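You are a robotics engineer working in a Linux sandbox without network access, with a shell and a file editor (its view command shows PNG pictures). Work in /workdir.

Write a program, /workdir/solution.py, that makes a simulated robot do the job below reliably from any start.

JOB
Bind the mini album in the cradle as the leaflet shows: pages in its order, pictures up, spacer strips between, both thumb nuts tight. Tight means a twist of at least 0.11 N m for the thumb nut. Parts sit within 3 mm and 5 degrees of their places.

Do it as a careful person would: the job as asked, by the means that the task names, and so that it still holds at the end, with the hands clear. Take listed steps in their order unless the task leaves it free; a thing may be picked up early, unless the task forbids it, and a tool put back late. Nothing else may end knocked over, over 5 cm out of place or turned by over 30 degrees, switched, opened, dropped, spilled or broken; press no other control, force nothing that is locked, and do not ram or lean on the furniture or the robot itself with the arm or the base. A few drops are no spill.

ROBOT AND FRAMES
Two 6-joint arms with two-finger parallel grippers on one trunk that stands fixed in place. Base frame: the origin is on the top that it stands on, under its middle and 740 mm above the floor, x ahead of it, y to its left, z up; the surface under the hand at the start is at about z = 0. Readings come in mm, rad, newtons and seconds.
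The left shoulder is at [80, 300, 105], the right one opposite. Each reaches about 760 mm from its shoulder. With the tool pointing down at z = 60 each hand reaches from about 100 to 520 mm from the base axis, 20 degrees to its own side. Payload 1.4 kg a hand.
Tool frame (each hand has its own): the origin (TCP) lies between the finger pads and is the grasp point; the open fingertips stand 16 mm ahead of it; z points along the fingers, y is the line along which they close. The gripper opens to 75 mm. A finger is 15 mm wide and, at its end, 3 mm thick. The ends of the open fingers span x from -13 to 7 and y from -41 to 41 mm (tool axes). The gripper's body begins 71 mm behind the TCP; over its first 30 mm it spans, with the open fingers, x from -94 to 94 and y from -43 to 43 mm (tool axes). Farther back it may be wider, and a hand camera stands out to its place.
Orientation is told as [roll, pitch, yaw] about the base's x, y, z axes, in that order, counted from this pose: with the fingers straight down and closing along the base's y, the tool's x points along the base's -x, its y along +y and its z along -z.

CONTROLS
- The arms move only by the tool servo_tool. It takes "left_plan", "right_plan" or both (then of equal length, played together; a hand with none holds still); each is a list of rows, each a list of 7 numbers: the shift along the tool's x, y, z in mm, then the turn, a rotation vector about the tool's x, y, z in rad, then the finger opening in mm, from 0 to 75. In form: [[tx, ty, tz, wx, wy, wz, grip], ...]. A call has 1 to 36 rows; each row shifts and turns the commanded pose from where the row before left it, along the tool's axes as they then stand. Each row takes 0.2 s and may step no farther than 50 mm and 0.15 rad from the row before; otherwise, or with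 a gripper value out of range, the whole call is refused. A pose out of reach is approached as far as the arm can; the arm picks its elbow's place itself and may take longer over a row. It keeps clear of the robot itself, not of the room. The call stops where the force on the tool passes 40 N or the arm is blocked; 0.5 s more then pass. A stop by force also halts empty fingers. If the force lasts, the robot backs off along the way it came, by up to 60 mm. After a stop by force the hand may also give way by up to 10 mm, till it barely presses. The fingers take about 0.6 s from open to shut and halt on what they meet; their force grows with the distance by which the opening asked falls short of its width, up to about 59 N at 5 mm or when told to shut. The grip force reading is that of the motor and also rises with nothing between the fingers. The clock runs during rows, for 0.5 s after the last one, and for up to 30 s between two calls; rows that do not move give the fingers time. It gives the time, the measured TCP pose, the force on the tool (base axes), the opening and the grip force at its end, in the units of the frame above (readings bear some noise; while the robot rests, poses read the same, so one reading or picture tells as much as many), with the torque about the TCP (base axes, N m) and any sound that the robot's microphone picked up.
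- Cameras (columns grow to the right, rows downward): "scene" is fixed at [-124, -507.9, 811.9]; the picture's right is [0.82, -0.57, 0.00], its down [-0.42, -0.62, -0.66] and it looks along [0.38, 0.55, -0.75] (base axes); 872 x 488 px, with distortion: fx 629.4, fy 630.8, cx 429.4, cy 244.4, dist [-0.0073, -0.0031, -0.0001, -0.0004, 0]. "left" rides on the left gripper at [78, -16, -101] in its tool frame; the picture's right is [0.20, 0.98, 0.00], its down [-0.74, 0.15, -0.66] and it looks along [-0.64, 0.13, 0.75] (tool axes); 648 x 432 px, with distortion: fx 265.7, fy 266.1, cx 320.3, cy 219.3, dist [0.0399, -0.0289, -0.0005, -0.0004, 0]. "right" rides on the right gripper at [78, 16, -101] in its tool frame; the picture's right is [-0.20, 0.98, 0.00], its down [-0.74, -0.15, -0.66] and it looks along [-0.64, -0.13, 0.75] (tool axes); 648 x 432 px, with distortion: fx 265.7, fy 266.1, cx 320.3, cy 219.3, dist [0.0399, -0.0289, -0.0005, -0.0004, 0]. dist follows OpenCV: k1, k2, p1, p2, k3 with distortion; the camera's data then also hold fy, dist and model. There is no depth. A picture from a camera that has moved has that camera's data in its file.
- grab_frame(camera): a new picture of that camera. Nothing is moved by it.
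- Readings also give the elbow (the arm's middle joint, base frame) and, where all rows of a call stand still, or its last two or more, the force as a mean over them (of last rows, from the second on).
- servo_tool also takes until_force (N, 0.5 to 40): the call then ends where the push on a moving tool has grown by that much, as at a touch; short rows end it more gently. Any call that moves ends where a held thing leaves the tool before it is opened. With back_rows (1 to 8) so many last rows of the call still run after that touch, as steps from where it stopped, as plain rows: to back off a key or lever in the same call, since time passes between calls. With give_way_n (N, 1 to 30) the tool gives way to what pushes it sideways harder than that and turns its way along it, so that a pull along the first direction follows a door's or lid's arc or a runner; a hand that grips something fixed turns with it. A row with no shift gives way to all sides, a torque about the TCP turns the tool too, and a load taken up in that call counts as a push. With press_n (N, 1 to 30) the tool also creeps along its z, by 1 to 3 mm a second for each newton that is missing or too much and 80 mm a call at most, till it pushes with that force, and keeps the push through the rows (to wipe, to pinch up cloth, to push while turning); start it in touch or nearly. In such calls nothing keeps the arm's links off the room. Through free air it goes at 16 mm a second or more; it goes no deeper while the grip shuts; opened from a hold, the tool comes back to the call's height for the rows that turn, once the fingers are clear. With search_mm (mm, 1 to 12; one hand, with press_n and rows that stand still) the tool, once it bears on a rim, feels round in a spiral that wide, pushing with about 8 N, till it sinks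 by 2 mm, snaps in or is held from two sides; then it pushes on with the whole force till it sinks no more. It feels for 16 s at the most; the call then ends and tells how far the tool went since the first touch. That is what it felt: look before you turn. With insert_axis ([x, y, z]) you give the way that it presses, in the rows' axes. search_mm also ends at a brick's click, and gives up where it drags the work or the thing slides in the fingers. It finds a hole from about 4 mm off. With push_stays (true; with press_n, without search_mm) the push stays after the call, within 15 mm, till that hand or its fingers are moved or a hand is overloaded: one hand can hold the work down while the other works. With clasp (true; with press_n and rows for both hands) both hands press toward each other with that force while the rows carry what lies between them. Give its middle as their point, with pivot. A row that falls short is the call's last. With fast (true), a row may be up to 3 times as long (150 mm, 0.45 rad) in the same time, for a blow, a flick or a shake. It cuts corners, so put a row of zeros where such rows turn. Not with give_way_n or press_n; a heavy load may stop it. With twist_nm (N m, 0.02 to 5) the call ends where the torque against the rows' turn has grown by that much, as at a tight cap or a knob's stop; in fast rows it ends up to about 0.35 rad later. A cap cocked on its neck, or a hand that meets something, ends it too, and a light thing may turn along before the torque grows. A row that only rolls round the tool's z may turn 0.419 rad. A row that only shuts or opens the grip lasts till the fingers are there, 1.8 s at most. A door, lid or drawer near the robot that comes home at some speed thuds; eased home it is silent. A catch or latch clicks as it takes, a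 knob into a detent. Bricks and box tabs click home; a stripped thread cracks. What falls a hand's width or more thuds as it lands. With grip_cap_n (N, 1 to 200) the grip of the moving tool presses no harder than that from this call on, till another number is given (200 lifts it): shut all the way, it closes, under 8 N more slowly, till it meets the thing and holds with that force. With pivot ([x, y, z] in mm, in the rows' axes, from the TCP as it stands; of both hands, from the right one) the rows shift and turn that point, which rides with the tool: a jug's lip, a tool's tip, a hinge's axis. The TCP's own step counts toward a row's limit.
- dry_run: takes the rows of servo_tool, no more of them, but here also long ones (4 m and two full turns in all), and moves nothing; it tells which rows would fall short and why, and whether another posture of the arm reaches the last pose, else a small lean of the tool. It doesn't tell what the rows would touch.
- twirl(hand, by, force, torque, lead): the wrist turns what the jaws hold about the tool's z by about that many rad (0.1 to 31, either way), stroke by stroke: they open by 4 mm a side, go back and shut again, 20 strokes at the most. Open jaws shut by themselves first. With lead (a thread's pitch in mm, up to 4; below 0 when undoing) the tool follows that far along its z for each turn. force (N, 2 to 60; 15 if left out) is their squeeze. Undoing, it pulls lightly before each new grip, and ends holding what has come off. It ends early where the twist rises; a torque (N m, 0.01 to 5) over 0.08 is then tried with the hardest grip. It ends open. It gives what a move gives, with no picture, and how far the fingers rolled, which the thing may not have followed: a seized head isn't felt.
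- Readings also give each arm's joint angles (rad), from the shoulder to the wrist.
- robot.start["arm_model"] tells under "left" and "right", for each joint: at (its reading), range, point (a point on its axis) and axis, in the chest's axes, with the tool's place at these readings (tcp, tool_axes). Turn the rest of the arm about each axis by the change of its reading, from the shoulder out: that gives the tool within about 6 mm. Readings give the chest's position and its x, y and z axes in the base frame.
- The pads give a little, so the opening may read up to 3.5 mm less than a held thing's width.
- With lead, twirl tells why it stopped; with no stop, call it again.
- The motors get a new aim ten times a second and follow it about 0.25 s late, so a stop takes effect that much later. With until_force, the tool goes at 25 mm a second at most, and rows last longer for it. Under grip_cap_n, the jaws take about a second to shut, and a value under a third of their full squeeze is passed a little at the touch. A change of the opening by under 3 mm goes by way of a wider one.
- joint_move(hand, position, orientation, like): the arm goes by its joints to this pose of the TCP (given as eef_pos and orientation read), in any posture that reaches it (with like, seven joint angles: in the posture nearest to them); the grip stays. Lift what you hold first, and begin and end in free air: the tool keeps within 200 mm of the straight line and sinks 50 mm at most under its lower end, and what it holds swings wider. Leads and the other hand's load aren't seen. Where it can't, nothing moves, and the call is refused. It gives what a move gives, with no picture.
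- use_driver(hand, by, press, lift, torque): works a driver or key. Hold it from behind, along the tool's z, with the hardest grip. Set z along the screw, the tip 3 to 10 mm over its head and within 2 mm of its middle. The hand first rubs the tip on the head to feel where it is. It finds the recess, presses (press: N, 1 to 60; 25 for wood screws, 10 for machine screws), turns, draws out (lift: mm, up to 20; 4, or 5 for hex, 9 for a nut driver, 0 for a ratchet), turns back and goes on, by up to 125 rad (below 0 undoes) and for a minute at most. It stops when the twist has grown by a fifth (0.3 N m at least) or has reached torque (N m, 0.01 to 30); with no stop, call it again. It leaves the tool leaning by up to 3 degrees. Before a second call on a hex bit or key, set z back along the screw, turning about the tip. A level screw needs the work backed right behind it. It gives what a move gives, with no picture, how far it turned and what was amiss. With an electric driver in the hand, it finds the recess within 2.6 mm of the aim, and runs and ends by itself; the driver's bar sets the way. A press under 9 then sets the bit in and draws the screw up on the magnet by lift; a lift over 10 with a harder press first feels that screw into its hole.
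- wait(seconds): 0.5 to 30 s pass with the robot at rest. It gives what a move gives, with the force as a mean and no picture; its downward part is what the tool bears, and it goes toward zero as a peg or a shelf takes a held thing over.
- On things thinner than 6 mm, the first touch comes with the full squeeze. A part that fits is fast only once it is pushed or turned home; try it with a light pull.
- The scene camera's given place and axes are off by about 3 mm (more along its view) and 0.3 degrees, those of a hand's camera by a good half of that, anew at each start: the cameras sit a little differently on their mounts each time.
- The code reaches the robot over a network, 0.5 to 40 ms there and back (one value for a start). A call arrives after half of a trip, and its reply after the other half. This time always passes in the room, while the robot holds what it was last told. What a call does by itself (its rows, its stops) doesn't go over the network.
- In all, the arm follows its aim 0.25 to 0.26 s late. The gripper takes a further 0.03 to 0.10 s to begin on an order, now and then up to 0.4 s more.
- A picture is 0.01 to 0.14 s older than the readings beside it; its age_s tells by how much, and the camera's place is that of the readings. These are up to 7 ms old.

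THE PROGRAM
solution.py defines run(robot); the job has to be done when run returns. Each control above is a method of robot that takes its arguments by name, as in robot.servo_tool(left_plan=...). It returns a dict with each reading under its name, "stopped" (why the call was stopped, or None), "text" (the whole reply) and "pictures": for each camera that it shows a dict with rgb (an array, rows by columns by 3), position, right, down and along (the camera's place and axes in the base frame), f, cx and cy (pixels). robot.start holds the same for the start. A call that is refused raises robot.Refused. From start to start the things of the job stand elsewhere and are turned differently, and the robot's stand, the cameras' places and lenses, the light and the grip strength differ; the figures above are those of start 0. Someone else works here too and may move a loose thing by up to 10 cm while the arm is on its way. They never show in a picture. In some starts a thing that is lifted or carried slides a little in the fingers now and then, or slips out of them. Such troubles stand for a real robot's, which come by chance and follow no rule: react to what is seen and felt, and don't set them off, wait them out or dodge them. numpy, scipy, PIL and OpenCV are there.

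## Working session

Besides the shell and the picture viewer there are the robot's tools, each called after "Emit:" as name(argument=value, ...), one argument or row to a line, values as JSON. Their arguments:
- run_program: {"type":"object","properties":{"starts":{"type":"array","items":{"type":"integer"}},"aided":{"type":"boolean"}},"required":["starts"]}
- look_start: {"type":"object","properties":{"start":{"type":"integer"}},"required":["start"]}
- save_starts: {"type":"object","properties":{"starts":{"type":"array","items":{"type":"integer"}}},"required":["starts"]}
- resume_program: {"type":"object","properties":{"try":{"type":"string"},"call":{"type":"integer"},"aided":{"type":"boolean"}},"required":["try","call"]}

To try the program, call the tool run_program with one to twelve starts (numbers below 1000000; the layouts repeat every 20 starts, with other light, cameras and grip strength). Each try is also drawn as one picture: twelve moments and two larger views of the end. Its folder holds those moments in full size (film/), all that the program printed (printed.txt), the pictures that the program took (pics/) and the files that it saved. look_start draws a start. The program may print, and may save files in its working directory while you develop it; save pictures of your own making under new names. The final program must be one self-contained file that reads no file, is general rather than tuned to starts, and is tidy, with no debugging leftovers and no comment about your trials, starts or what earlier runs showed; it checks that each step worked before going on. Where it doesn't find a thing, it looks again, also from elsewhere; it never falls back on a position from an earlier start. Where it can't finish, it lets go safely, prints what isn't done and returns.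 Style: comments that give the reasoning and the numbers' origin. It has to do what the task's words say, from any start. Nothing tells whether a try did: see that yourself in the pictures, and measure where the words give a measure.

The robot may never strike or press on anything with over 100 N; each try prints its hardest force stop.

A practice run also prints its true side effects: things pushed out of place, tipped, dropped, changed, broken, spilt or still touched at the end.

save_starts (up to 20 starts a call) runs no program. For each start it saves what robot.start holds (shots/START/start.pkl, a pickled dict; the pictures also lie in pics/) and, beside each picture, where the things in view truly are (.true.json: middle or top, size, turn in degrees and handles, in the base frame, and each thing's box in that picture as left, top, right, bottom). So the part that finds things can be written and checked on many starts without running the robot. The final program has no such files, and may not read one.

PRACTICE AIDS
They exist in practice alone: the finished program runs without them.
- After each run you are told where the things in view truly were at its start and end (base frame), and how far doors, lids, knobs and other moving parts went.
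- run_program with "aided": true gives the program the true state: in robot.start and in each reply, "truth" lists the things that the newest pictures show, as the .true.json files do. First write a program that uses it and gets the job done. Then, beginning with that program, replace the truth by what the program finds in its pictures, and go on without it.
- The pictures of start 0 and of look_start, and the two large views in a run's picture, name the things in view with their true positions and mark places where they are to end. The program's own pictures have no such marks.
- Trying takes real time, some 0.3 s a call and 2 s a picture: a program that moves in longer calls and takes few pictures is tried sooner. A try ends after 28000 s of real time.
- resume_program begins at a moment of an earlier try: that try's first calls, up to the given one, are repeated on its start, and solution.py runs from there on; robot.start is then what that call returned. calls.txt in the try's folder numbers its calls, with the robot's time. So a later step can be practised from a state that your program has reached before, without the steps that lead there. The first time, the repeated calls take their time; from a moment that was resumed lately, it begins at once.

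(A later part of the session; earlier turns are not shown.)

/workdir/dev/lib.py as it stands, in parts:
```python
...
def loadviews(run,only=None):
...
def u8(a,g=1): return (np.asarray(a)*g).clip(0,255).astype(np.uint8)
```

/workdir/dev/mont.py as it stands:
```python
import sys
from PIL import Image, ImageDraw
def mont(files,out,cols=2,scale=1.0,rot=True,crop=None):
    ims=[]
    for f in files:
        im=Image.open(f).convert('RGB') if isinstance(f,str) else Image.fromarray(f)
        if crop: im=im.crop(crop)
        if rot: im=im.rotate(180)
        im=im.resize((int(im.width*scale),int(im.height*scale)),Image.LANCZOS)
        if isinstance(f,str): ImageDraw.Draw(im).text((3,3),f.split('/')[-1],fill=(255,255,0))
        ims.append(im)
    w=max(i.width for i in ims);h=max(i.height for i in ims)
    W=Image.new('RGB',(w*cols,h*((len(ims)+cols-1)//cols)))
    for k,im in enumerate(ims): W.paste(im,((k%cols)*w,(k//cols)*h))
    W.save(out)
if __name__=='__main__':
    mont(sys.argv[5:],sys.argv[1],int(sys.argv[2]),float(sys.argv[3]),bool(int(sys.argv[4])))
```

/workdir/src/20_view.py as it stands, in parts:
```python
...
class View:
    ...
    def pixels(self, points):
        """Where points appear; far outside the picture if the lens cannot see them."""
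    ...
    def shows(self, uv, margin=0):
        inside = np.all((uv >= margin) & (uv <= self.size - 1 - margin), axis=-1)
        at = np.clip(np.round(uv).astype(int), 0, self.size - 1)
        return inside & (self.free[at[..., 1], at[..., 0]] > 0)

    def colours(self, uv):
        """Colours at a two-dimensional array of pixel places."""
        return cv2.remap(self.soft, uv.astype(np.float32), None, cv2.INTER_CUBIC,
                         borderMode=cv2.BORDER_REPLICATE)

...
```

```bash
cd /workdir/dev; cat > t11.py <<'E'
from lib import *
V=loadviews('035_start43')
print(len(V),[v.sure for v in V],V[6].mat_colour)
cv2.imwrite('/workdir/pics/t11.png',np.hstack([u8(V[k].rgb) for k in (6,7)])[...,::-1])
for name,xy in (('a',(385,181)),('b',(275,331)),('c',(385,331)),('d',(275,181))):
    for k in (6,7,8):
        v=V[k]; uv=v.pixels(np.array([[xy[0]+12,xy[1]+d,22.4] for d in (-10,0,10)]))
        if v.shows(uv,3).all():
            c=v.colours(uv[None])[0].mean(0); l=np.log((c+5)/(v.mat_colour+5)); print(name,k,c,l[0]-l[1],l[2]-l[1],l.mean())
E
python t11.py
```

```text
21 [True, True, True, False, True, True, True, True, True, False, True, True, False, True, True, True, True, True, True, True, True] [102.39 106.33 105.02]
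a 6 [140.1   40.33  29.56] 1.1994431 -0.2595327 -0.5852132
d 6 [ 47.92  84.07 115.37] -0.4847092 0.313019 -0.2803149
```

View /workdir/pics/t11.png

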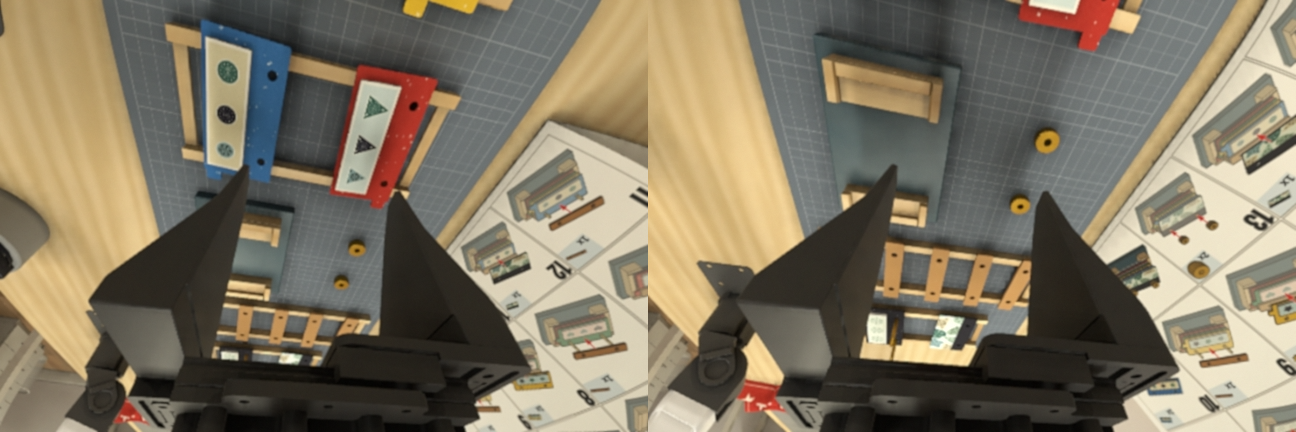

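```bash
cd /workdir/dev; cat > t11.py <<'E'
from lib import *
V=loadviews('035_start43')
print(V[5].mat)
for v in V: print(v.index,v.h,v.sure,v.where,v.tool[:3,3],v.eye,v.told[:3,3], v.joints)
cv2.imwrite('/workdir/pics/t11.png',np.vstack([np.hstack([cv2.resize(u8(V[k].rgb),None,fx=.7,fy=.7) for k in r]) for r in ((0,3,8),(9,15,18))])[...,::-1])
E
python t11.py; cat ../src/30_mat.py
```

```text
[[   1.     -0.      0.    340.69]
 [   0.      1.      0.   -119.81]
 [  -0.     -0.      1.      8.  ]
 [   0.      0.      0.      1.  ]]
0 left True find_mat<bind [394.32 310.05 126.97] [319.33 290.28 227.55] [321.4 281.3 228.1] [0.01 0.43 1.29 1.41 1.56 0.01]
1 left True find_mat<bind [398.74 306.55 126.77] [323.55 286.75 227.15] [321.4 281.3 228.1] [0.01 0.43 1.29 1.41 1.56 0.01]
2 right True find_mat<bind [ 400.28 -286.59  132.16] [ 323.49 -275.12  231.7 ] [ 321.4 -280.9  231. ] [0.   0.44 1.27 1.43 1.56 0.01]
3 right False survey<look_round [ 341.93 -443.46  132.6 ] [ 327.67 -520.07  232.03] [ 316.5 -532.3  233.2] [-0.38  0.1   1.69  1.34  1.57 -1.9 ]
4 right True survey<look_round [ 339.37 -315.7   131.61] [ 325.81 -392.82  230.77] [ 317.3 -405.6  229.9] [ 0.05  0.02  1.79  1.33  1.56 -1.48]
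5 right True survey<look_round [ 340.81 -200.18  135.62] [ 326.07 -277.4   234.55] [ 317.7 -289.3  233.7] [ 0.44  0.13  1.65  1.35  1.56 -1.09]
6 left True survey<look_round [337.76 207.16 132.  ] [320.73 284.02 231.6 ] [324.8 273.8 232.7] [ 0.49  0.16  1.62  1.35  1.56 -1.11]
7 left True survey<look_round [342.4   72.74 131.72] [325.41 150.08 230.93] [328.7 139.9 232.9] [ 0.79  0.5   1.17  1.46  1.56 -0.82]
8 left True survey<look_round [340.5  -39.32 133.31] [326.91  49.48 222.9 ] [329.5  38.  225.9] [ 0.97  0.78  0.67  1.52  1.56 -0.78]
9 right False survey<look_round [ 245.08 -444.66  133.23] [ 228.4  -520.59  232.75] [ 218.7 -533.1  234.7] [-0.55 -0.21  1.98  1.37  1.58 -2.03]
10 right True survey<look_round [ 247.43 -313.16  133.35] [ 232.99 -389.61  232.83] [ 223.7 -401.7  231.8] [ 0.1  -0.33  2.07  1.39  1.57 -1.43]
11 right True survey<look_round [ 245.75 -198.65  132.27] [ 231.77 -275.53  231.49] [ 223.3 -286.5  230.3] [ 0.63 -0.17  1.96  1.35  1.56 -0.9 ]
12 right False survey<look_round [ 425.25 -446.26  131.31] [ 410.8  -523.18  230.42] [ 400.8 -536.1  231.2] [-0.31  0.42  1.29  1.42  1.57 -1.83]
13 right True survey<look_round [ 425.05 -312.62  132.88] [ 411.37 -389.42  232.2 ] [ 402.5 -402.9  231.6] [ 0.05  0.36  1.38  1.4   1.56 -1.48]
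14 right True survey<look_round [ 428.38 -197.96  134.29] [ 414.38 -274.73  233.59] [ 405.2 -287.3  232.6] [ 0.35  0.46  1.22  1.45  1.56 -1.18]
15 left True survey<look_round [243.72 207.85 133.66] [226.06 283.78 233.76] [229.7 273.4 234.7] [ 0.68 -0.15  1.93  1.35  1.56 -0.91]
16 left True survey<look_round [245.1   75.7  132.24] [228.17 153.28 231.2 ] [230.9 142.  233.7] [ 1.    0.22  1.54  1.36  1.56 -0.62]
17 left True survey<look_round [244.64 -38.61 133.59] [226.72  42.27 229.69] [227.9  31.2 233.6] [ 1.14  0.63  0.93  1.51  1.56 -0.48]
18 left True survey<look_round [423.58 207.04 135.91] [405.53 283.46 235.57] [409.6 273.7 236.3] [ 0.39  0.47  1.2   1.45  1.56 -1.21]
19 left True survey<look_round [425.13  75.2  136.21] [409.17 157.71 231.26] [412.3 146.7 232.9] [ 0.66  0.71  0.8   1.53  1.56 -1.03]
20 left True survey<look_round [430.91 -44.16 129.89] [432.87  52.71 211.79] [436.1  39.9 217.2] [ 0.84  0.96  0.37  1.51  1.53 -1.19]
# ---------------------------------------------------------------------------
# The cutting mat. Its printed grid tells where a hand's camera truly is.
# ---------------------------------------------------------------------------

MAT_HALF = np.array([160.0, 390.0])  # the mat measures 320 x 780 x 8 mm
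MAT_TOP = 8.0
GRID, BOLD_EVERY = 10.0, 5           # a line every 10 mm; bold ones run through the middle


def find_mat(scene):
    """The mat's pose from the scene picture: a blue-grey rectangle on yellow wood."""
    cell = 5.0
    colours, seen, points = scene.plan(shift(300, 0, MAT_TOP), 450, 750, cell)
    blue = np.log((colours[..., 2].clip(0) + 8) / (colours[..., 0].clip(0) + 8))
    blue = ((blue - np.median(blue[seen])).clip(-0.3, 0.4) * seen).astype(np.float32)
    x, y = np.meshgrid(np.arange(-70, 71) * cell, np.arange(-92, 93) * cell, indexing="ij")
    best, guess = -np.inf, None
    for yaw in np.radians(np.arange(-20, 21, 2)):
        c, s = np.cos(yaw), np.sin(yaw)
        beyond = np.maximum(np.abs(c * x + s * y) - MAT_HALF[0], np.abs(c * y - s * x) - MAT_HALF[1])
        rim = np.where(np.abs(beyond) < 20, -np.sign(beyond), 0).astype(np.float32)
        score = cv2.filter2D(blue, -1, rim, borderType=cv2.BORDER_CONSTANT)
        at = np.unravel_index(score.argmax(), score.shape)
        if score[at] > best:
            best, guess = score[at], level(*points[at], yaw)
    outline = rectangle(-MAT_HALF[0], MAT_HALF[0], -MAT_HALF[1], MAT_HALF[1], 0, polarity=1)[::2]
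    result = fit(lambda eye: outline, [scene], guess, (10, 10, 0.01, 1e-5, 1e-5, 0.03), reaches=(6, 4, 3))
    return result.pose if result.share > 0.15 else None


class GridLines:
    """The thin bright lines in a hand's picture, and the camera pose that puts them on the grid."""

    def __init__(self, view, guess):
        """guess: the camera's pose in the mat's frame, good to some 8 degrees."""
        self.focal = view.focal[0]
        self.grey = np.log(view.rgb.mean(2) + 8)
        uv, across = self.ridge_points(view.free)
        way = view.rays(uv) @ guess[:3, :3].T
        spot = guess[:3, 3] + way * (guess[2, 3] / np.maximum(-way[:, 2], 1e-6))[:, None]
        # Beyond 330 mm the lines run together.
        near = np.all(np.abs(spot[:, :2]) < MAT_HALF + 30, 1) & (np.linalg.norm(spot - guess[:3, 3], axis=1) < 330)
        self.uv, across = uv[near], across[near]
        if len(self.uv) >= 500:
            self.ray = view.rays(self.uv)
            self.ray_across = view.rays(self.uv + across)
            self.ray_along = view.rays(self.uv + across[:, ::-1] * (-1, 1))

    def ridge_points(self, free):
        """Middles of bright lines, to a fraction of a pixel, and the directions across them."""
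        gx, gy, xx, xy, yy = (ndimage.gaussian_filter(self.grey, 0.9, order=order)
                              for order in ((0, 1), (1, 0), (0, 2), (1, 1), (2, 0)))
        mean, spread = (xx + yy) / 2, np.hypot((xx - yy) / 2, xy)
        bend = spread - mean
        angle = 0.5 * np.arctan2(2 * xy, xx - yy) + np.pi / 2
        nx, ny = np.cos(angle), np.sin(angle)
        offset = (gx * nx + gy * ny) / np.maximum(bend, 1e-6)
        step = ndimage.gaussian_gradient_magnitude(self.grey, 2.0)  # large beside a thing's edge
        ridge = ((np.abs(offset) * np.maximum(np.abs(nx), np.abs(ny)) <= 0.5) & (bend > 0.012)
                 & (np.abs(mean + spread) < 0.5 * bend) & (step < 0.03) & (free > 0))
        v, u = np.nonzero(ridge)
        across = np.c_[nx[ridge], ny[ridge]]
        return np.c_[u, v] + offset[ridge][:, None] * across, across

    def straight_lines(self):
        """Hough transform: the normal, middle ray and point count of each line; each point's line."""
        flat = self.ray[:, :2] * self.focal
        tangent = unit((self.ray_along - self.ray)[:, :2])
        angles, span = 540, 600
        normals = np.c_[np.cos(np.arange(angles) * np.pi / angles), np.sin(np.arange(angles) * np.pi / angles)]
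        own = np.round(np.arctan2(tangent[:, 0], -tangent[:, 1]) / np.pi * angles).astype(int)
        tried = (own[:, None] + np.arange(-24, 25)) % angles  # a point's own direction is good to 8 degrees
        rho = np.round((normals[tried] * flat[:, None]).sum(2)).astype(int).clip(-span, span - 1) + span
        votes = np.bincount((tried * 2 * span + rho).ravel(), minlength=angles * 2 * span)
        votes = cv2.GaussianBlur(votes.reshape(angles, -1).astype(np.float32), (0, 0), 0.6)
        peaks = np.argwhere((votes == cv2.dilate(votes, np.ones((13, 5), np.uint8))) & (votes > 10))
        label, lines = np.full(len(flat), -1), []
        for angle, distance in sorted(peaks, key=lambda p: -votes[p[0], p[1]])[:150]:
            normal, distance = normals[angle], distance - span
            near = np.flatnonzero((label < 0) & (np.abs(flat @ normal - distance) < 4) & (np.abs(tangent @ normal) < 0.2))
            for tolerance in (1.2, 0.8, 0.6):
                members = near[np.abs(flat[near] @ normal - distance) < tolerance]
                if len(members) < 18:
                    break
                middle = flat[members].mean(0)
                normal = np.linalg.eigh(np.cov((flat[members] - middle).T))[1][:, 0]
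                distance = middle @ normal
            else:
                label[members] = len(lines)
                lines.append(np.r_[unit(np.r_[normal, -distance / self.focal]),
                                   unit(np.r_[middle, self.focal]), len(members)])
        return np.reshape(lines, (-1, 7)), label

    def rough_pose(self, guess):
        """The turn from the lines' vanishing points, then height and place from their spacing."""
        lines, label = self.straight_lines()
        if len(lines) < 6:
            return guess
        rotation, index = guess[:3, :3], np.arange(len(lines))
        for scale in (0.1, 0.07, 0.05, 0.03, 0.02, 0.015, 0.01, 0.007, 0.005, 0.005):
            normal, middle = lines[:, :3] @ rotation.T, lines[:, 3:6] @ rotation.T
            lever = np.sqrt(1 - middle[:, :2] ** 2)
            runs_along = np.abs(normal[:, :2] / lever).argmin(1)
            error = (normal[:, :2] / lever)[index, runs_along]
            jacobian = np.cross(normal, np.eye(3)[runs_along]) / lever[index, runs_along][:, None]
            weight = lines[:, 6] / (1 + (error / scale) ** 2) ** 2
            rotation = turn(-np.linalg.solve((jacobian * weight[:, None]).T @ jacobian + 1e-3 * np.eye(3),
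                                             jacobian.T @ (weight * error))) @ rotation
        way = self.ray @ rotation.T
        run = way[:, :2] / np.maximum(-way[:, 2:], 1e-3)
        weight = ((label >= 0) & (np.abs(error) < 0.015)[label]) / (1 + (run ** 2).sum(1))
        heights = guess[2, 3] + np.arange(-20, 20, 0.25)
        waves = []
        for axis in (0, 1):
            use = (runs_along[label] != axis) & (weight > 0)
            waves.append(np.exp(2j * np.pi / GRID * heights[:, None] * run[use, axis]) @ weight[use])
        best = np.abs(waves).sum(0).argmax()
        phase = -np.angle(np.array(waves)[:, best]) * GRID / (2 * np.pi)
        return frame(rotation, np.r_[guess[:2, 3] + wrap(phase - guess[:2, 3], GRID), heights[best]])

    def refine(self, pose):
        """Least squares on each point's distance from its grid line. Gives None if they do not agree."""
        index = np.arange(len(self.ray))
        for scale in (2, 2, 1.5, 1, 1, 0.7, 0.5, 0.4, 0.4):
            ways = [ray @ pose[:3, :3].T for ray in (self.ray, self.ray_across, self.ray_along)]
            spot, beside, ahead = (way * (pose[2, 3] / np.maximum(-way[:, 2:], 1e-3)) for way in ways)
            run = np.abs(ahead - spot)[:, :2]
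            axis = run.argmin(1)  # the coordinate that stays the same along the line
            pixel = np.abs(beside - spot)[index, axis] + 1e-3
            usable = (run.min(1) < 0.25 * run.max(1)) & (pixel < 1.8)
            place = spot[:, :2] + pose[:2, 3]
            usable &= np.all(np.abs(place) < MAT_HALF - 8, 1)
            error = wrap(place[index, axis], GRID) / pixel
            slope = np.eye(3)[axis]
            slope[:, 2] = spot[index, axis] / pose[2, 3]
            jacobian = np.c_[slope, np.cross(spot, slope)] / pixel[:, None]
            weight = usable / (1 + (error / scale) ** 2) ** 2
            pose = moved(pose, -np.linalg.solve((jacobian * weight[:, None]).T @ jacobian + 1e-3 * np.eye(6),
                                                jacobian.T @ (weight * error)))
        self.on_line = usable & (np.abs(error) < 0.6)
        self.axis, self.pixel = axis, pixel
        self.line = np.round(place[index, axis] / GRID).astype(int)
        # By chance about one point in ten lies on a line; with the right pose, most of both families do.
        agree = all(np.sum(self.on_line & (axis == a)) > max(200, 0.45 * np.sum(usable & (axis == a))) for a in (0, 1))
        return pose if agree else None

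    def bold_evidence(self):
        """For each axis: how much more ink the lines of each number modulo five hold than the others."""
        ink = ndimage.gaussian_filter(self.grey, 1.2) - ndimage.gaussian_filter(self.grey, 2.5)
        ink = ndimage.map_coordinates(ink, self.uv.T[::-1], order=1) * self.pixel
        table = np.zeros((2, BOLD_EVERY))
        for axis, number in np.ndindex(table.shape):
            use = self.on_line & (self.axis == axis) & (self.line % BOLD_EVERY == number)
            table[axis, number] = np.median(ink[use]) if use.sum() > 20 else np.nan
        return np.nan_to_num(table / np.nanmedian(table, axis=1, keepdims=True) - 1)


def locate_camera(view, mat, guess, doubt):
    """The camera's true pose, or None. doubt: how many mm the guessed place may be off.

    guess(rotation) gives the expected pose, given the camera's true rotation or None.
    """
    start = inverse(mat) @ guess(None)
    lines = GridLines(view, start)
    if len(lines.uv) < 500:
        return None
    pose = lines.refine(start) if doubt < 3 else None
    if pose is None:
        pose = lines.refine(lines.rough_pose(start))
    if pose is None:
        return None
    # The grid repeats, so the place is known but for whole lines: weigh bold lines against the guess.
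    expected = (inverse(mat) @ guess((mat @ pose)[:3, :3]))[:2, 3]
    for axis, evidence in enumerate(lines.bold_evidence()):
        steps = np.arange(-3, 4)
        miss = pose[axis, 3] - steps * GRID - expected[axis]
        pose[axis, 3] -= GRID * steps[np.argmax(15 * evidence[steps % BOLD_EVERY].clip(0, 0.5) - 0.5 * (miss / doubt) ** 2)]
    view.mat_colour = np.median(view.colours(lines.uv[lines.on_line][None] + (2.5, 2.5))[0], axis=0) + 3
    return mat @ pose
```

View /workdir/pics/t11.png

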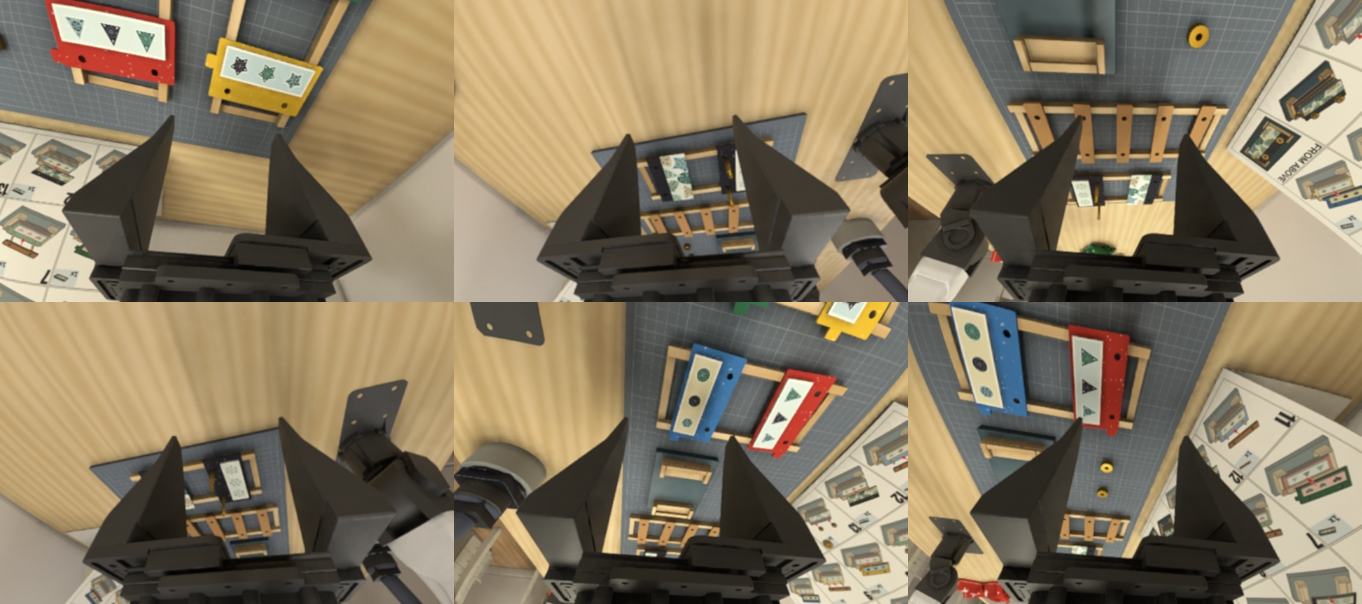

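```bash
cd /workdir; ls; wc -l src/*.py; cat src/30_mat.py
```

```text
build.py
dev
pics
runs
shots
solution.py
src
start0
   10 src/00_head.py
   77 src/10_geometry.py
   61 src/20_view.py
  179 src/30_mat.py
  137 src/40_edges.py
  325 src/50_arm.py
  341 src/60_things.py
   39 src/65_leaflet.py
  590 src/70_job.py
   11 src/80_run.py
 1770 total
# ---------------------------------------------------------------------------
# The cutting mat. Its printed grid tells where a hand's camera truly is.
# ---------------------------------------------------------------------------

MAT_HALF = np.array([160.0, 390.0])  # the mat measures 320 x 780 x 8 mm
MAT_TOP = 8.0
GRID, BOLD_EVERY = 10.0, 5           # a line every 10 mm; bold ones run through the middle


def find_mat(scene):
    """The mat's pose from the scene picture: a blue-grey rectangle on yellow wood."""
    cell = 5.0
    colours, seen, points = scene.plan(shift(300, 0, MAT_TOP), 450, 750, cell)
    blue = np.log((colours[..., 2].clip(0) + 8) / (colours[..., 0].clip(0) + 8))
    blue = ((blue - np.median(blue[seen])).clip(-0.3, 0.4) * seen).astype(np.float32)
    x, y = np.meshgrid(np.arange(-70, 71) * cell, np.arange(-92, 93) * cell, indexing="ij")
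    best, guess = -np.inf, None
    for yaw in np.radians(np.arange(-20, 21, 2)):
        c, s = np.cos(yaw), np.sin(yaw)
        beyond = np.maximum(np.abs(c * x + s * y) - MAT_HALF[0], np.abs(c * y - s * x) - MAT_HALF[1])
        rim = np.where(np.abs(beyond) < 20, -np.sign(beyond), 0).astype(np.float32)
        score = cv2.filter2D(blue, -1, rim, borderType=cv2.BORDER_CONSTANT)
        at = np.unravel_index(score.argmax(), score.shape)
        if score[at] > best:
            best, guess = score[at], level(*points[at], yaw)
    outline = rectangle(-MAT_HALF[0], MAT_HALF[0], -MAT_HALF[1], MAT_HALF[1], 0, polarity=1)[::2]
    result = fit(lambda eye: outline, [scene], guess, (10, 10, 0.01, 1e-5, 1e-5, 0.03), reaches=(6, 4, 3))
    return result.pose if result.share > 0.15 else None


class GridLines:
    """The thin bright lines in a hand's picture, and the camera pose that puts them on the grid."""

    def __init__(self, view, guess):
        """guess: the camera's pose in the mat's frame, good to some 8 degrees."""
        self.focal = view.focal[0]
        self.grey = np.log(view.rgb.mean(2) + 8)
        uv, across = self.ridge_points(view.free)
        way = view.rays(uv) @ guess[:3, :3].T
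        spot = guess[:3, 3] + way * (guess[2, 3] / np.maximum(-way[:, 2], 1e-6))[:, None]
        # Beyond 330 mm the lines run together.
        near = np.all(np.abs(spot[:, :2]) < MAT_HALF + 30, 1) & (np.linalg.norm(spot - guess[:3, 3], axis=1) < 330)
        self.uv, across = uv[near], across[near]
        if len(self.uv) >= 500:
            self.ray = view.rays(self.uv)
            self.ray_across = view.rays(self.uv + across)
            self.ray_along = view.rays(self.uv + across[:, ::-1] * (-1, 1))

    def ridge_points(self, free):
        """Middles of bright lines, to a fraction of a pixel, and the directions across them."""
        gx, gy, xx, xy, yy = (ndimage.gaussian_filter(self.grey, 0.9, order=order)
                              for order in ((0, 1), (1, 0), (0, 2), (1, 1), (2, 0)))
        mean, spread = (xx + yy) / 2, np.hypot((xx - yy) / 2, xy)
        bend = spread - mean
        angle = 0.5 * np.arctan2(2 * xy, xx - yy) + np.pi / 2
        nx, ny = np.cos(angle), np.sin(angle)
        offset = (gx * nx + gy * ny) / np.maximum(bend, 1e-6)
        step = ndimage.gaussian_gradient_magnitude(self.grey, 2.0)  # large beside a thing's edge
        ridge = ((np.abs(offset) * np.maximum(np.abs(nx), np.abs(ny)) <= 0.5) & (bend > 0.012)
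                 & (np.abs(mean + spread) < 0.5 * bend) & (step < 0.03) & (free > 0))
        v, u = np.nonzero(ridge)
        across = np.c_[nx[ridge], ny[ridge]]
        return np.c_[u, v] + offset[ridge][:, None] * across, across

    def straight_lines(self):
        """Hough transform: the normal, middle ray and point count of each line; each point's line."""
        flat = self.ray[:, :2] * self.focal
        tangent = unit((self.ray_along - self.ray)[:, :2])
        angles, span = 540, 600
        normals = np.c_[np.cos(np.arange(angles) * np.pi / angles), np.sin(np.arange(angles) * np.pi / angles)]
        own = np.round(np.arctan2(tangent[:, 0], -tangent[:, 1]) / np.pi * angles).astype(int)
        tried = (own[:, None] + np.arange(-24, 25)) % angles  # a point's own direction is good to 8 degrees
        rho = np.round((normals[tried] * flat[:, None]).sum(2)).astype(int).clip(-span, span - 1) + span
        votes = np.bincount((tried * 2 * span + rho).ravel(), minlength=angles * 2 * span)
        votes = cv2.GaussianBlur(votes.reshape(angles, -1).astype(np.float32), (0, 0), 0.6)
        peaks = np.argwhere((votes == cv2.dilate(votes, np.ones((13, 5), np.uint8))) & (votes > 10))
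        label, lines = np.full(len(flat), -1), []
        for angle, distance in sorted(peaks, key=lambda p: -votes[p[0], p[1]])[:150]:
            normal, distance = normals[angle], distance - span
            near = np.flatnonzero((label < 0) & (np.abs(flat @ normal - distance) < 4) & (np.abs(tangent @ normal) < 0.2))
            for tolerance in (1.2, 0.8, 0.6):
                members = near[np.abs(flat[near] @ normal - distance) < tolerance]
                if len(members) < 18:
                    break
                middle = flat[members].mean(0)
                normal = np.linalg.eigh(np.cov((flat[members] - middle).T))[1][:, 0]
                distance = middle @ normal
            else:
                label[members] = len(lines)
                lines.append(np.r_[unit(np.r_[normal, -distance / self.focal]),
                                   unit(np.r_[middle, self.focal]), len(members)])
        return np.reshape(lines, (-1, 7)), label

    def rough_pose(self, guess):
        """The turn from the lines' vanishing points, then height and place from their spacing."""
        lines, label = self.straight_lines()
        if len(lines) < 6:
            return guess
        rotation, index = guess[:3, :3], np.arange(len(lines))
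        for scale in (0.1, 0.07, 0.05, 0.03, 0.02, 0.015, 0.01, 0.007, 0.005, 0.005):
            normal, middle = lines[:, :3] @ rotation.T, lines[:, 3:6] @ rotation.T
            lever = np.sqrt(1 - middle[:, :2] ** 2)
            runs_along = np.abs(normal[:, :2] / lever).argmin(1)
            error = (normal[:, :2] / lever)[index, runs_along]
            jacobian = np.cross(normal, np.eye(3)[runs_along]) / lever[index, runs_along][:, None]
            weight = lines[:, 6] / (1 + (error / scale) ** 2) ** 2
            rotation = turn(-np.linalg.solve((jacobian * weight[:, None]).T @ jacobian + 1e-3 * np.eye(3),
                                             jacobian.T @ (weight * error))) @ rotation
        way = self.ray @ rotation.T
        run = way[:, :2] / np.maximum(-way[:, 2:], 1e-3)
        weight = ((label >= 0) & (np.abs(error) < 0.015)[label]) / (1 + (run ** 2).sum(1))
        heights = guess[2, 3] + np.arange(-20, 20, 0.25)
        waves = []
        for axis in (0, 1):
            use = (runs_along[label] != axis) & (weight > 0)
            waves.append(np.exp(2j * np.pi / GRID * heights[:, None] * run[use, axis]) @ weight[use])
        best = np.abs(waves).sum(0).argmax()
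        phase = -np.angle(np.array(waves)[:, best]) * GRID / (2 * np.pi)
        return frame(rotation, np.r_[guess[:2, 3] + wrap(phase - guess[:2, 3], GRID), heights[best]])

    def refine(self, pose):
        """Least squares on each point's distance from its grid line. Gives None if they do not agree."""
        index = np.arange(len(self.ray))
        for scale in (2, 2, 1.5, 1, 1, 0.7, 0.5, 0.4, 0.4):
            ways = [ray @ pose[:3, :3].T for ray in (self.ray, self.ray_across, self.ray_along)]
            spot, beside, ahead = (way * (pose[2, 3] / np.maximum(-way[:, 2:], 1e-3)) for way in ways)
            run = np.abs(ahead - spot)[:, :2]
            axis = run.argmin(1)  # the coordinate that stays the same along the line
            pixel = np.abs(beside - spot)[index, axis] + 1e-3
            usable = (run.min(1) < 0.25 * run.max(1)) & (pixel < 1.8)
            place = spot[:, :2] + pose[:2, 3]
            usable &= np.all(np.abs(place) < MAT_HALF - 8, 1)
            error = wrap(place[index, axis], GRID) / pixel
            slope = np.eye(3)[axis]
            slope[:, 2] = spot[index, axis] / pose[2, 3]
            jacobian = np.c_[slope, np.cross(spot, slope)] / pixel[:, None]
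            weight = usable / (1 + (error / scale) ** 2) ** 2
            pose = moved(pose, -np.linalg.solve((jacobian * weight[:, None]).T @ jacobian + 1e-3 * np.eye(6),
                                                jacobian.T @ (weight * error)))
        self.on_line = usable & (np.abs(error) < 0.6)
        self.axis, self.pixel = axis, pixel
        self.line = np.round(place[index, axis] / GRID).astype(int)
        # By chance about one point in ten lies on a line; with the right pose, most of both families do.
        agree = all(np.sum(self.on_line & (axis == a)) > max(200, 0.45 * np.sum(usable & (axis == a))) for a in (0, 1))
        return pose if agree else None

    def bold_evidence(self):
        """For each axis: how much more ink the lines of each number modulo five hold than the others."""
        ink = ndimage.gaussian_filter(self.grey, 1.2) - ndimage.gaussian_filter(self.grey, 2.5)
        ink = ndimage.map_coordinates(ink, self.uv.T[::-1], order=1) * self.pixel
        table = np.zeros((2, BOLD_EVERY))
        for axis, number in np.ndindex(table.shape):
            use = self.on_line & (self.axis == axis) & (self.line % BOLD_EVERY == number)
            table[axis, number] = np.median(ink[use]) if use.sum() > 20 else np.nan
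        return np.nan_to_num(table / np.nanmedian(table, axis=1, keepdims=True) - 1)


def locate_camera(view, mat, guess, doubt):
    """The camera's true pose, or None. doubt: how many mm the guessed place may be off.

    guess(rotation) gives the expected pose, given the camera's true rotation or None.
    """
    start = inverse(mat) @ guess(None)
    lines = GridLines(view, start)
    if len(lines.uv) < 500:
        return None
    pose = lines.refine(start) if doubt < 3 else None
    if pose is None:
        pose = lines.refine(lines.rough_pose(start))
    if pose is None:
        return None
    # The grid repeats, so the place is known but for whole lines: weigh bold lines against the guess.
    expected = (inverse(mat) @ guess((mat @ pose)[:3, :3]))[:2, 3]
    for axis, evidence in enumerate(lines.bold_evidence()):
        steps = np.arange(-3, 4)
        miss = pose[axis, 3] - steps * GRID - expected[axis]
        pose[axis, 3] -= GRID * steps[np.argmax(15 * evidence[steps % BOLD_EVERY].clip(0, 0.5) - 0.5 * (miss / doubt) ** 2)]
    view.mat_colour = np.median(view.colours(lines.uv[lines.on_line][None] + (2.5, 2.5))[0], axis=0) + 3
    return mat @ pose
```

```bash
cd /workdir; cat src/00_head.py src/10_geometry.py src/20_view.py; ls runs/035_start43/pics | head; ls shots | head -50
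```

```text
"""Bind the mini album."""
from collections import namedtuple
from copy import copy
from itertools import permutations, product

import cv2
import numpy as np
from scipy import ndimage
from scipy.optimize import lsq_linear
from scipy.spatial.transform import Rotation
# ---------------------------------------------------------------------------
# Poses (4 x 4 matrices, mm and rad)
# ---------------------------------------------------------------------------

UP = np.array([0.0, 0.0, 1.0])
FINGERS_DOWN = np.diag([-1.0, 1.0, -1.0, 1.0])  # the tool at orientation [0, 0, 0]


def frame(rotation=np.eye(3), origin=(0.0, 0.0, 0.0)):
    pose = np.eye(4)
    pose[:3, :3], pose[:3, 3] = rotation, origin
    return pose


def turn(vector):
    return cv2.Rodrigues(np.array(vector, float))[0]


def turn_vector(rotation):
    return Rotation.from_matrix(rotation).as_rotvec()


def shift(x=0.0, y=0.0, z=0.0):
    return frame(origin=(x, y, z))


def level(x, y, z, yaw):
    """The pose of something that lies flat."""
    return frame(turn(UP * yaw), (x, y, z))


def upright(x, y, z, yaw):
    """The pose of a tool whose fingers point straight down."""
    return level(x, y, z, yaw) @ FINGERS_DOWN


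def raised(pose, height):
    return shift(z=height) @ pose


def inverse(pose):
    return frame(pose[:3, :3].T, -pose[:3, :3].T @ pose[:3, 3])


def carry(pose, points):
    return np.asarray(points, float) @ pose[:3, :3].T + pose[:3, 3]


def yaw_of(pose):
    return np.arctan2(pose[1, 0], pose[0, 0])


def tilt_of(pose):
    return np.arccos(np.clip(pose[2, 2], -1, 1))


def wrap(angle, period=2 * np.pi):
    return (angle + period / 2) % period - period / 2


def unit(vectors):
    return vectors / np.maximum(np.linalg.norm(vectors, axis=-1, keepdims=True), 1e-12)


def difference(a, b):
    """Shift and turn (base axes) that lead from pose a to pose b."""
    return np.r_[b[:3, 3] - a[:3, 3], turn_vector(b[:3, :3] @ a[:3, :3].T)]


def moved(pose, change):
    """The counterpart of difference()."""
    return frame(turn(change[3:]) @ pose[:3, :3], pose[:3, 3] + change[:3])


def nearest_rotation(matrix):
    u, _, v = np.linalg.svd(matrix)
    return u @ v
# ---------------------------------------------------------------------------
# Pictures
# ---------------------------------------------------------------------------

class View:
    """One picture with its lens and with the best known pose of its camera."""

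    def __init__(self, picture):
        self.rgb = np.asarray(picture["rgb"], np.float32)
        self.soft = cv2.GaussianBlur(self.rgb, (0, 0), 0.6)
        self.size = np.array(self.rgb.shape[1::-1])
        self.focal = np.array([picture["f"], picture.get("fy", picture["f"])], float)
        self.centre = np.array([picture["cx"], picture["cy"]], float)
        self.dist = np.array(picture.get("dist", np.zeros(5)), float)
        axes = np.array([picture["right"], picture["down"], picture["along"]], float).T
        self.told = frame(nearest_rotation(axes), picture["position"])
        self.pose = self.told.copy()
        self.free = np.ones(self.rgb.shape[:2], np.uint8)  # 0 where the robot hides the room
        self.mat_colour = None

    @property
    def eye(self):
        return self.pose[:3, 3]

    def pixels(self, points):
        """Where points appear; far outside the picture if the lens cannot see them."""
        local = (np.asarray(points, float) - self.eye) @ self.pose[:3, :3]
        depth = np.maximum(local[..., 2], 1e-3)
        x, y = local[..., 0] / depth, local[..., 1] / depth
        r2 = x * x + y * y
        k1, k2, p1, p2, k3 = self.dist
        gain = 1 + r2 * (k1 + r2 * (k2 + r2 * k3))
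        uv = np.stack([x * gain + 2 * p1 * x * y + p2 * (r2 + 2 * x * x),
                       y * gain + p1 * (r2 + 2 * y * y) + 2 * p2 * x * y], -1)
        # Beyond 55 degrees off the axis the lens polynomial folds back on itself.
        return np.where((r2 < 2.0)[..., None], uv * self.focal + self.centre, -1000.0)

    def rays(self, uv):
        """Lines of sight of pixels, in the camera's axes."""
        lens = np.array([[self.focal[0], 0, self.centre[0]], [0, self.focal[1], self.centre[1]], [0, 0, 1]])
        flat = cv2.undistortPointsIter(np.asarray(uv, float).reshape(-1, 1, 2), lens, self.dist,
                                       None, None, (3, 30, 1e-6)).reshape(-1, 2)
        return np.c_[flat, np.ones(len(flat))]

    def shows(self, uv, margin=0):
        inside = np.all((uv >= margin) & (uv <= self.size - 1 - margin), axis=-1)
        at = np.clip(np.round(uv).astype(int), 0, self.size - 1)
        return inside & (self.free[at[..., 1], at[..., 0]] > 0)

    def colours(self, uv):
        """Colours at a two-dimensional array of pixel places."""
        return cv2.remap(self.soft, uv.astype(np.float32), None, cv2.INTER_CUBIC,
                         borderMode=cv2.BORDER_REPLICATE)

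    def plan(self, pose, half_x, half_y, cell):
        """The picture laid onto a plane: colours and what is in view, indexed [x, y] of the pose."""
        x, y = (np.arange(-int(half / cell), int(half / cell) + 1) * cell for half in (half_x, half_y))
        local = np.stack([*np.meshgrid(x, y, indexing="ij"), np.zeros((len(x), len(y)))], -1)
        points = carry(pose, local)
        uv = self.pixels(points)
        return self.colours(uv), self.shows(uv, 2), points
000_left.json
000_left.png
000_right.json
000_right.png
000_scene.json
000_scene.png
001_left.json
001_left.png
002_left.json
002_left.png
0
1
10
11
12
13
14
15
16
17
18
19
2
3
4
5
6
7
8
9
```

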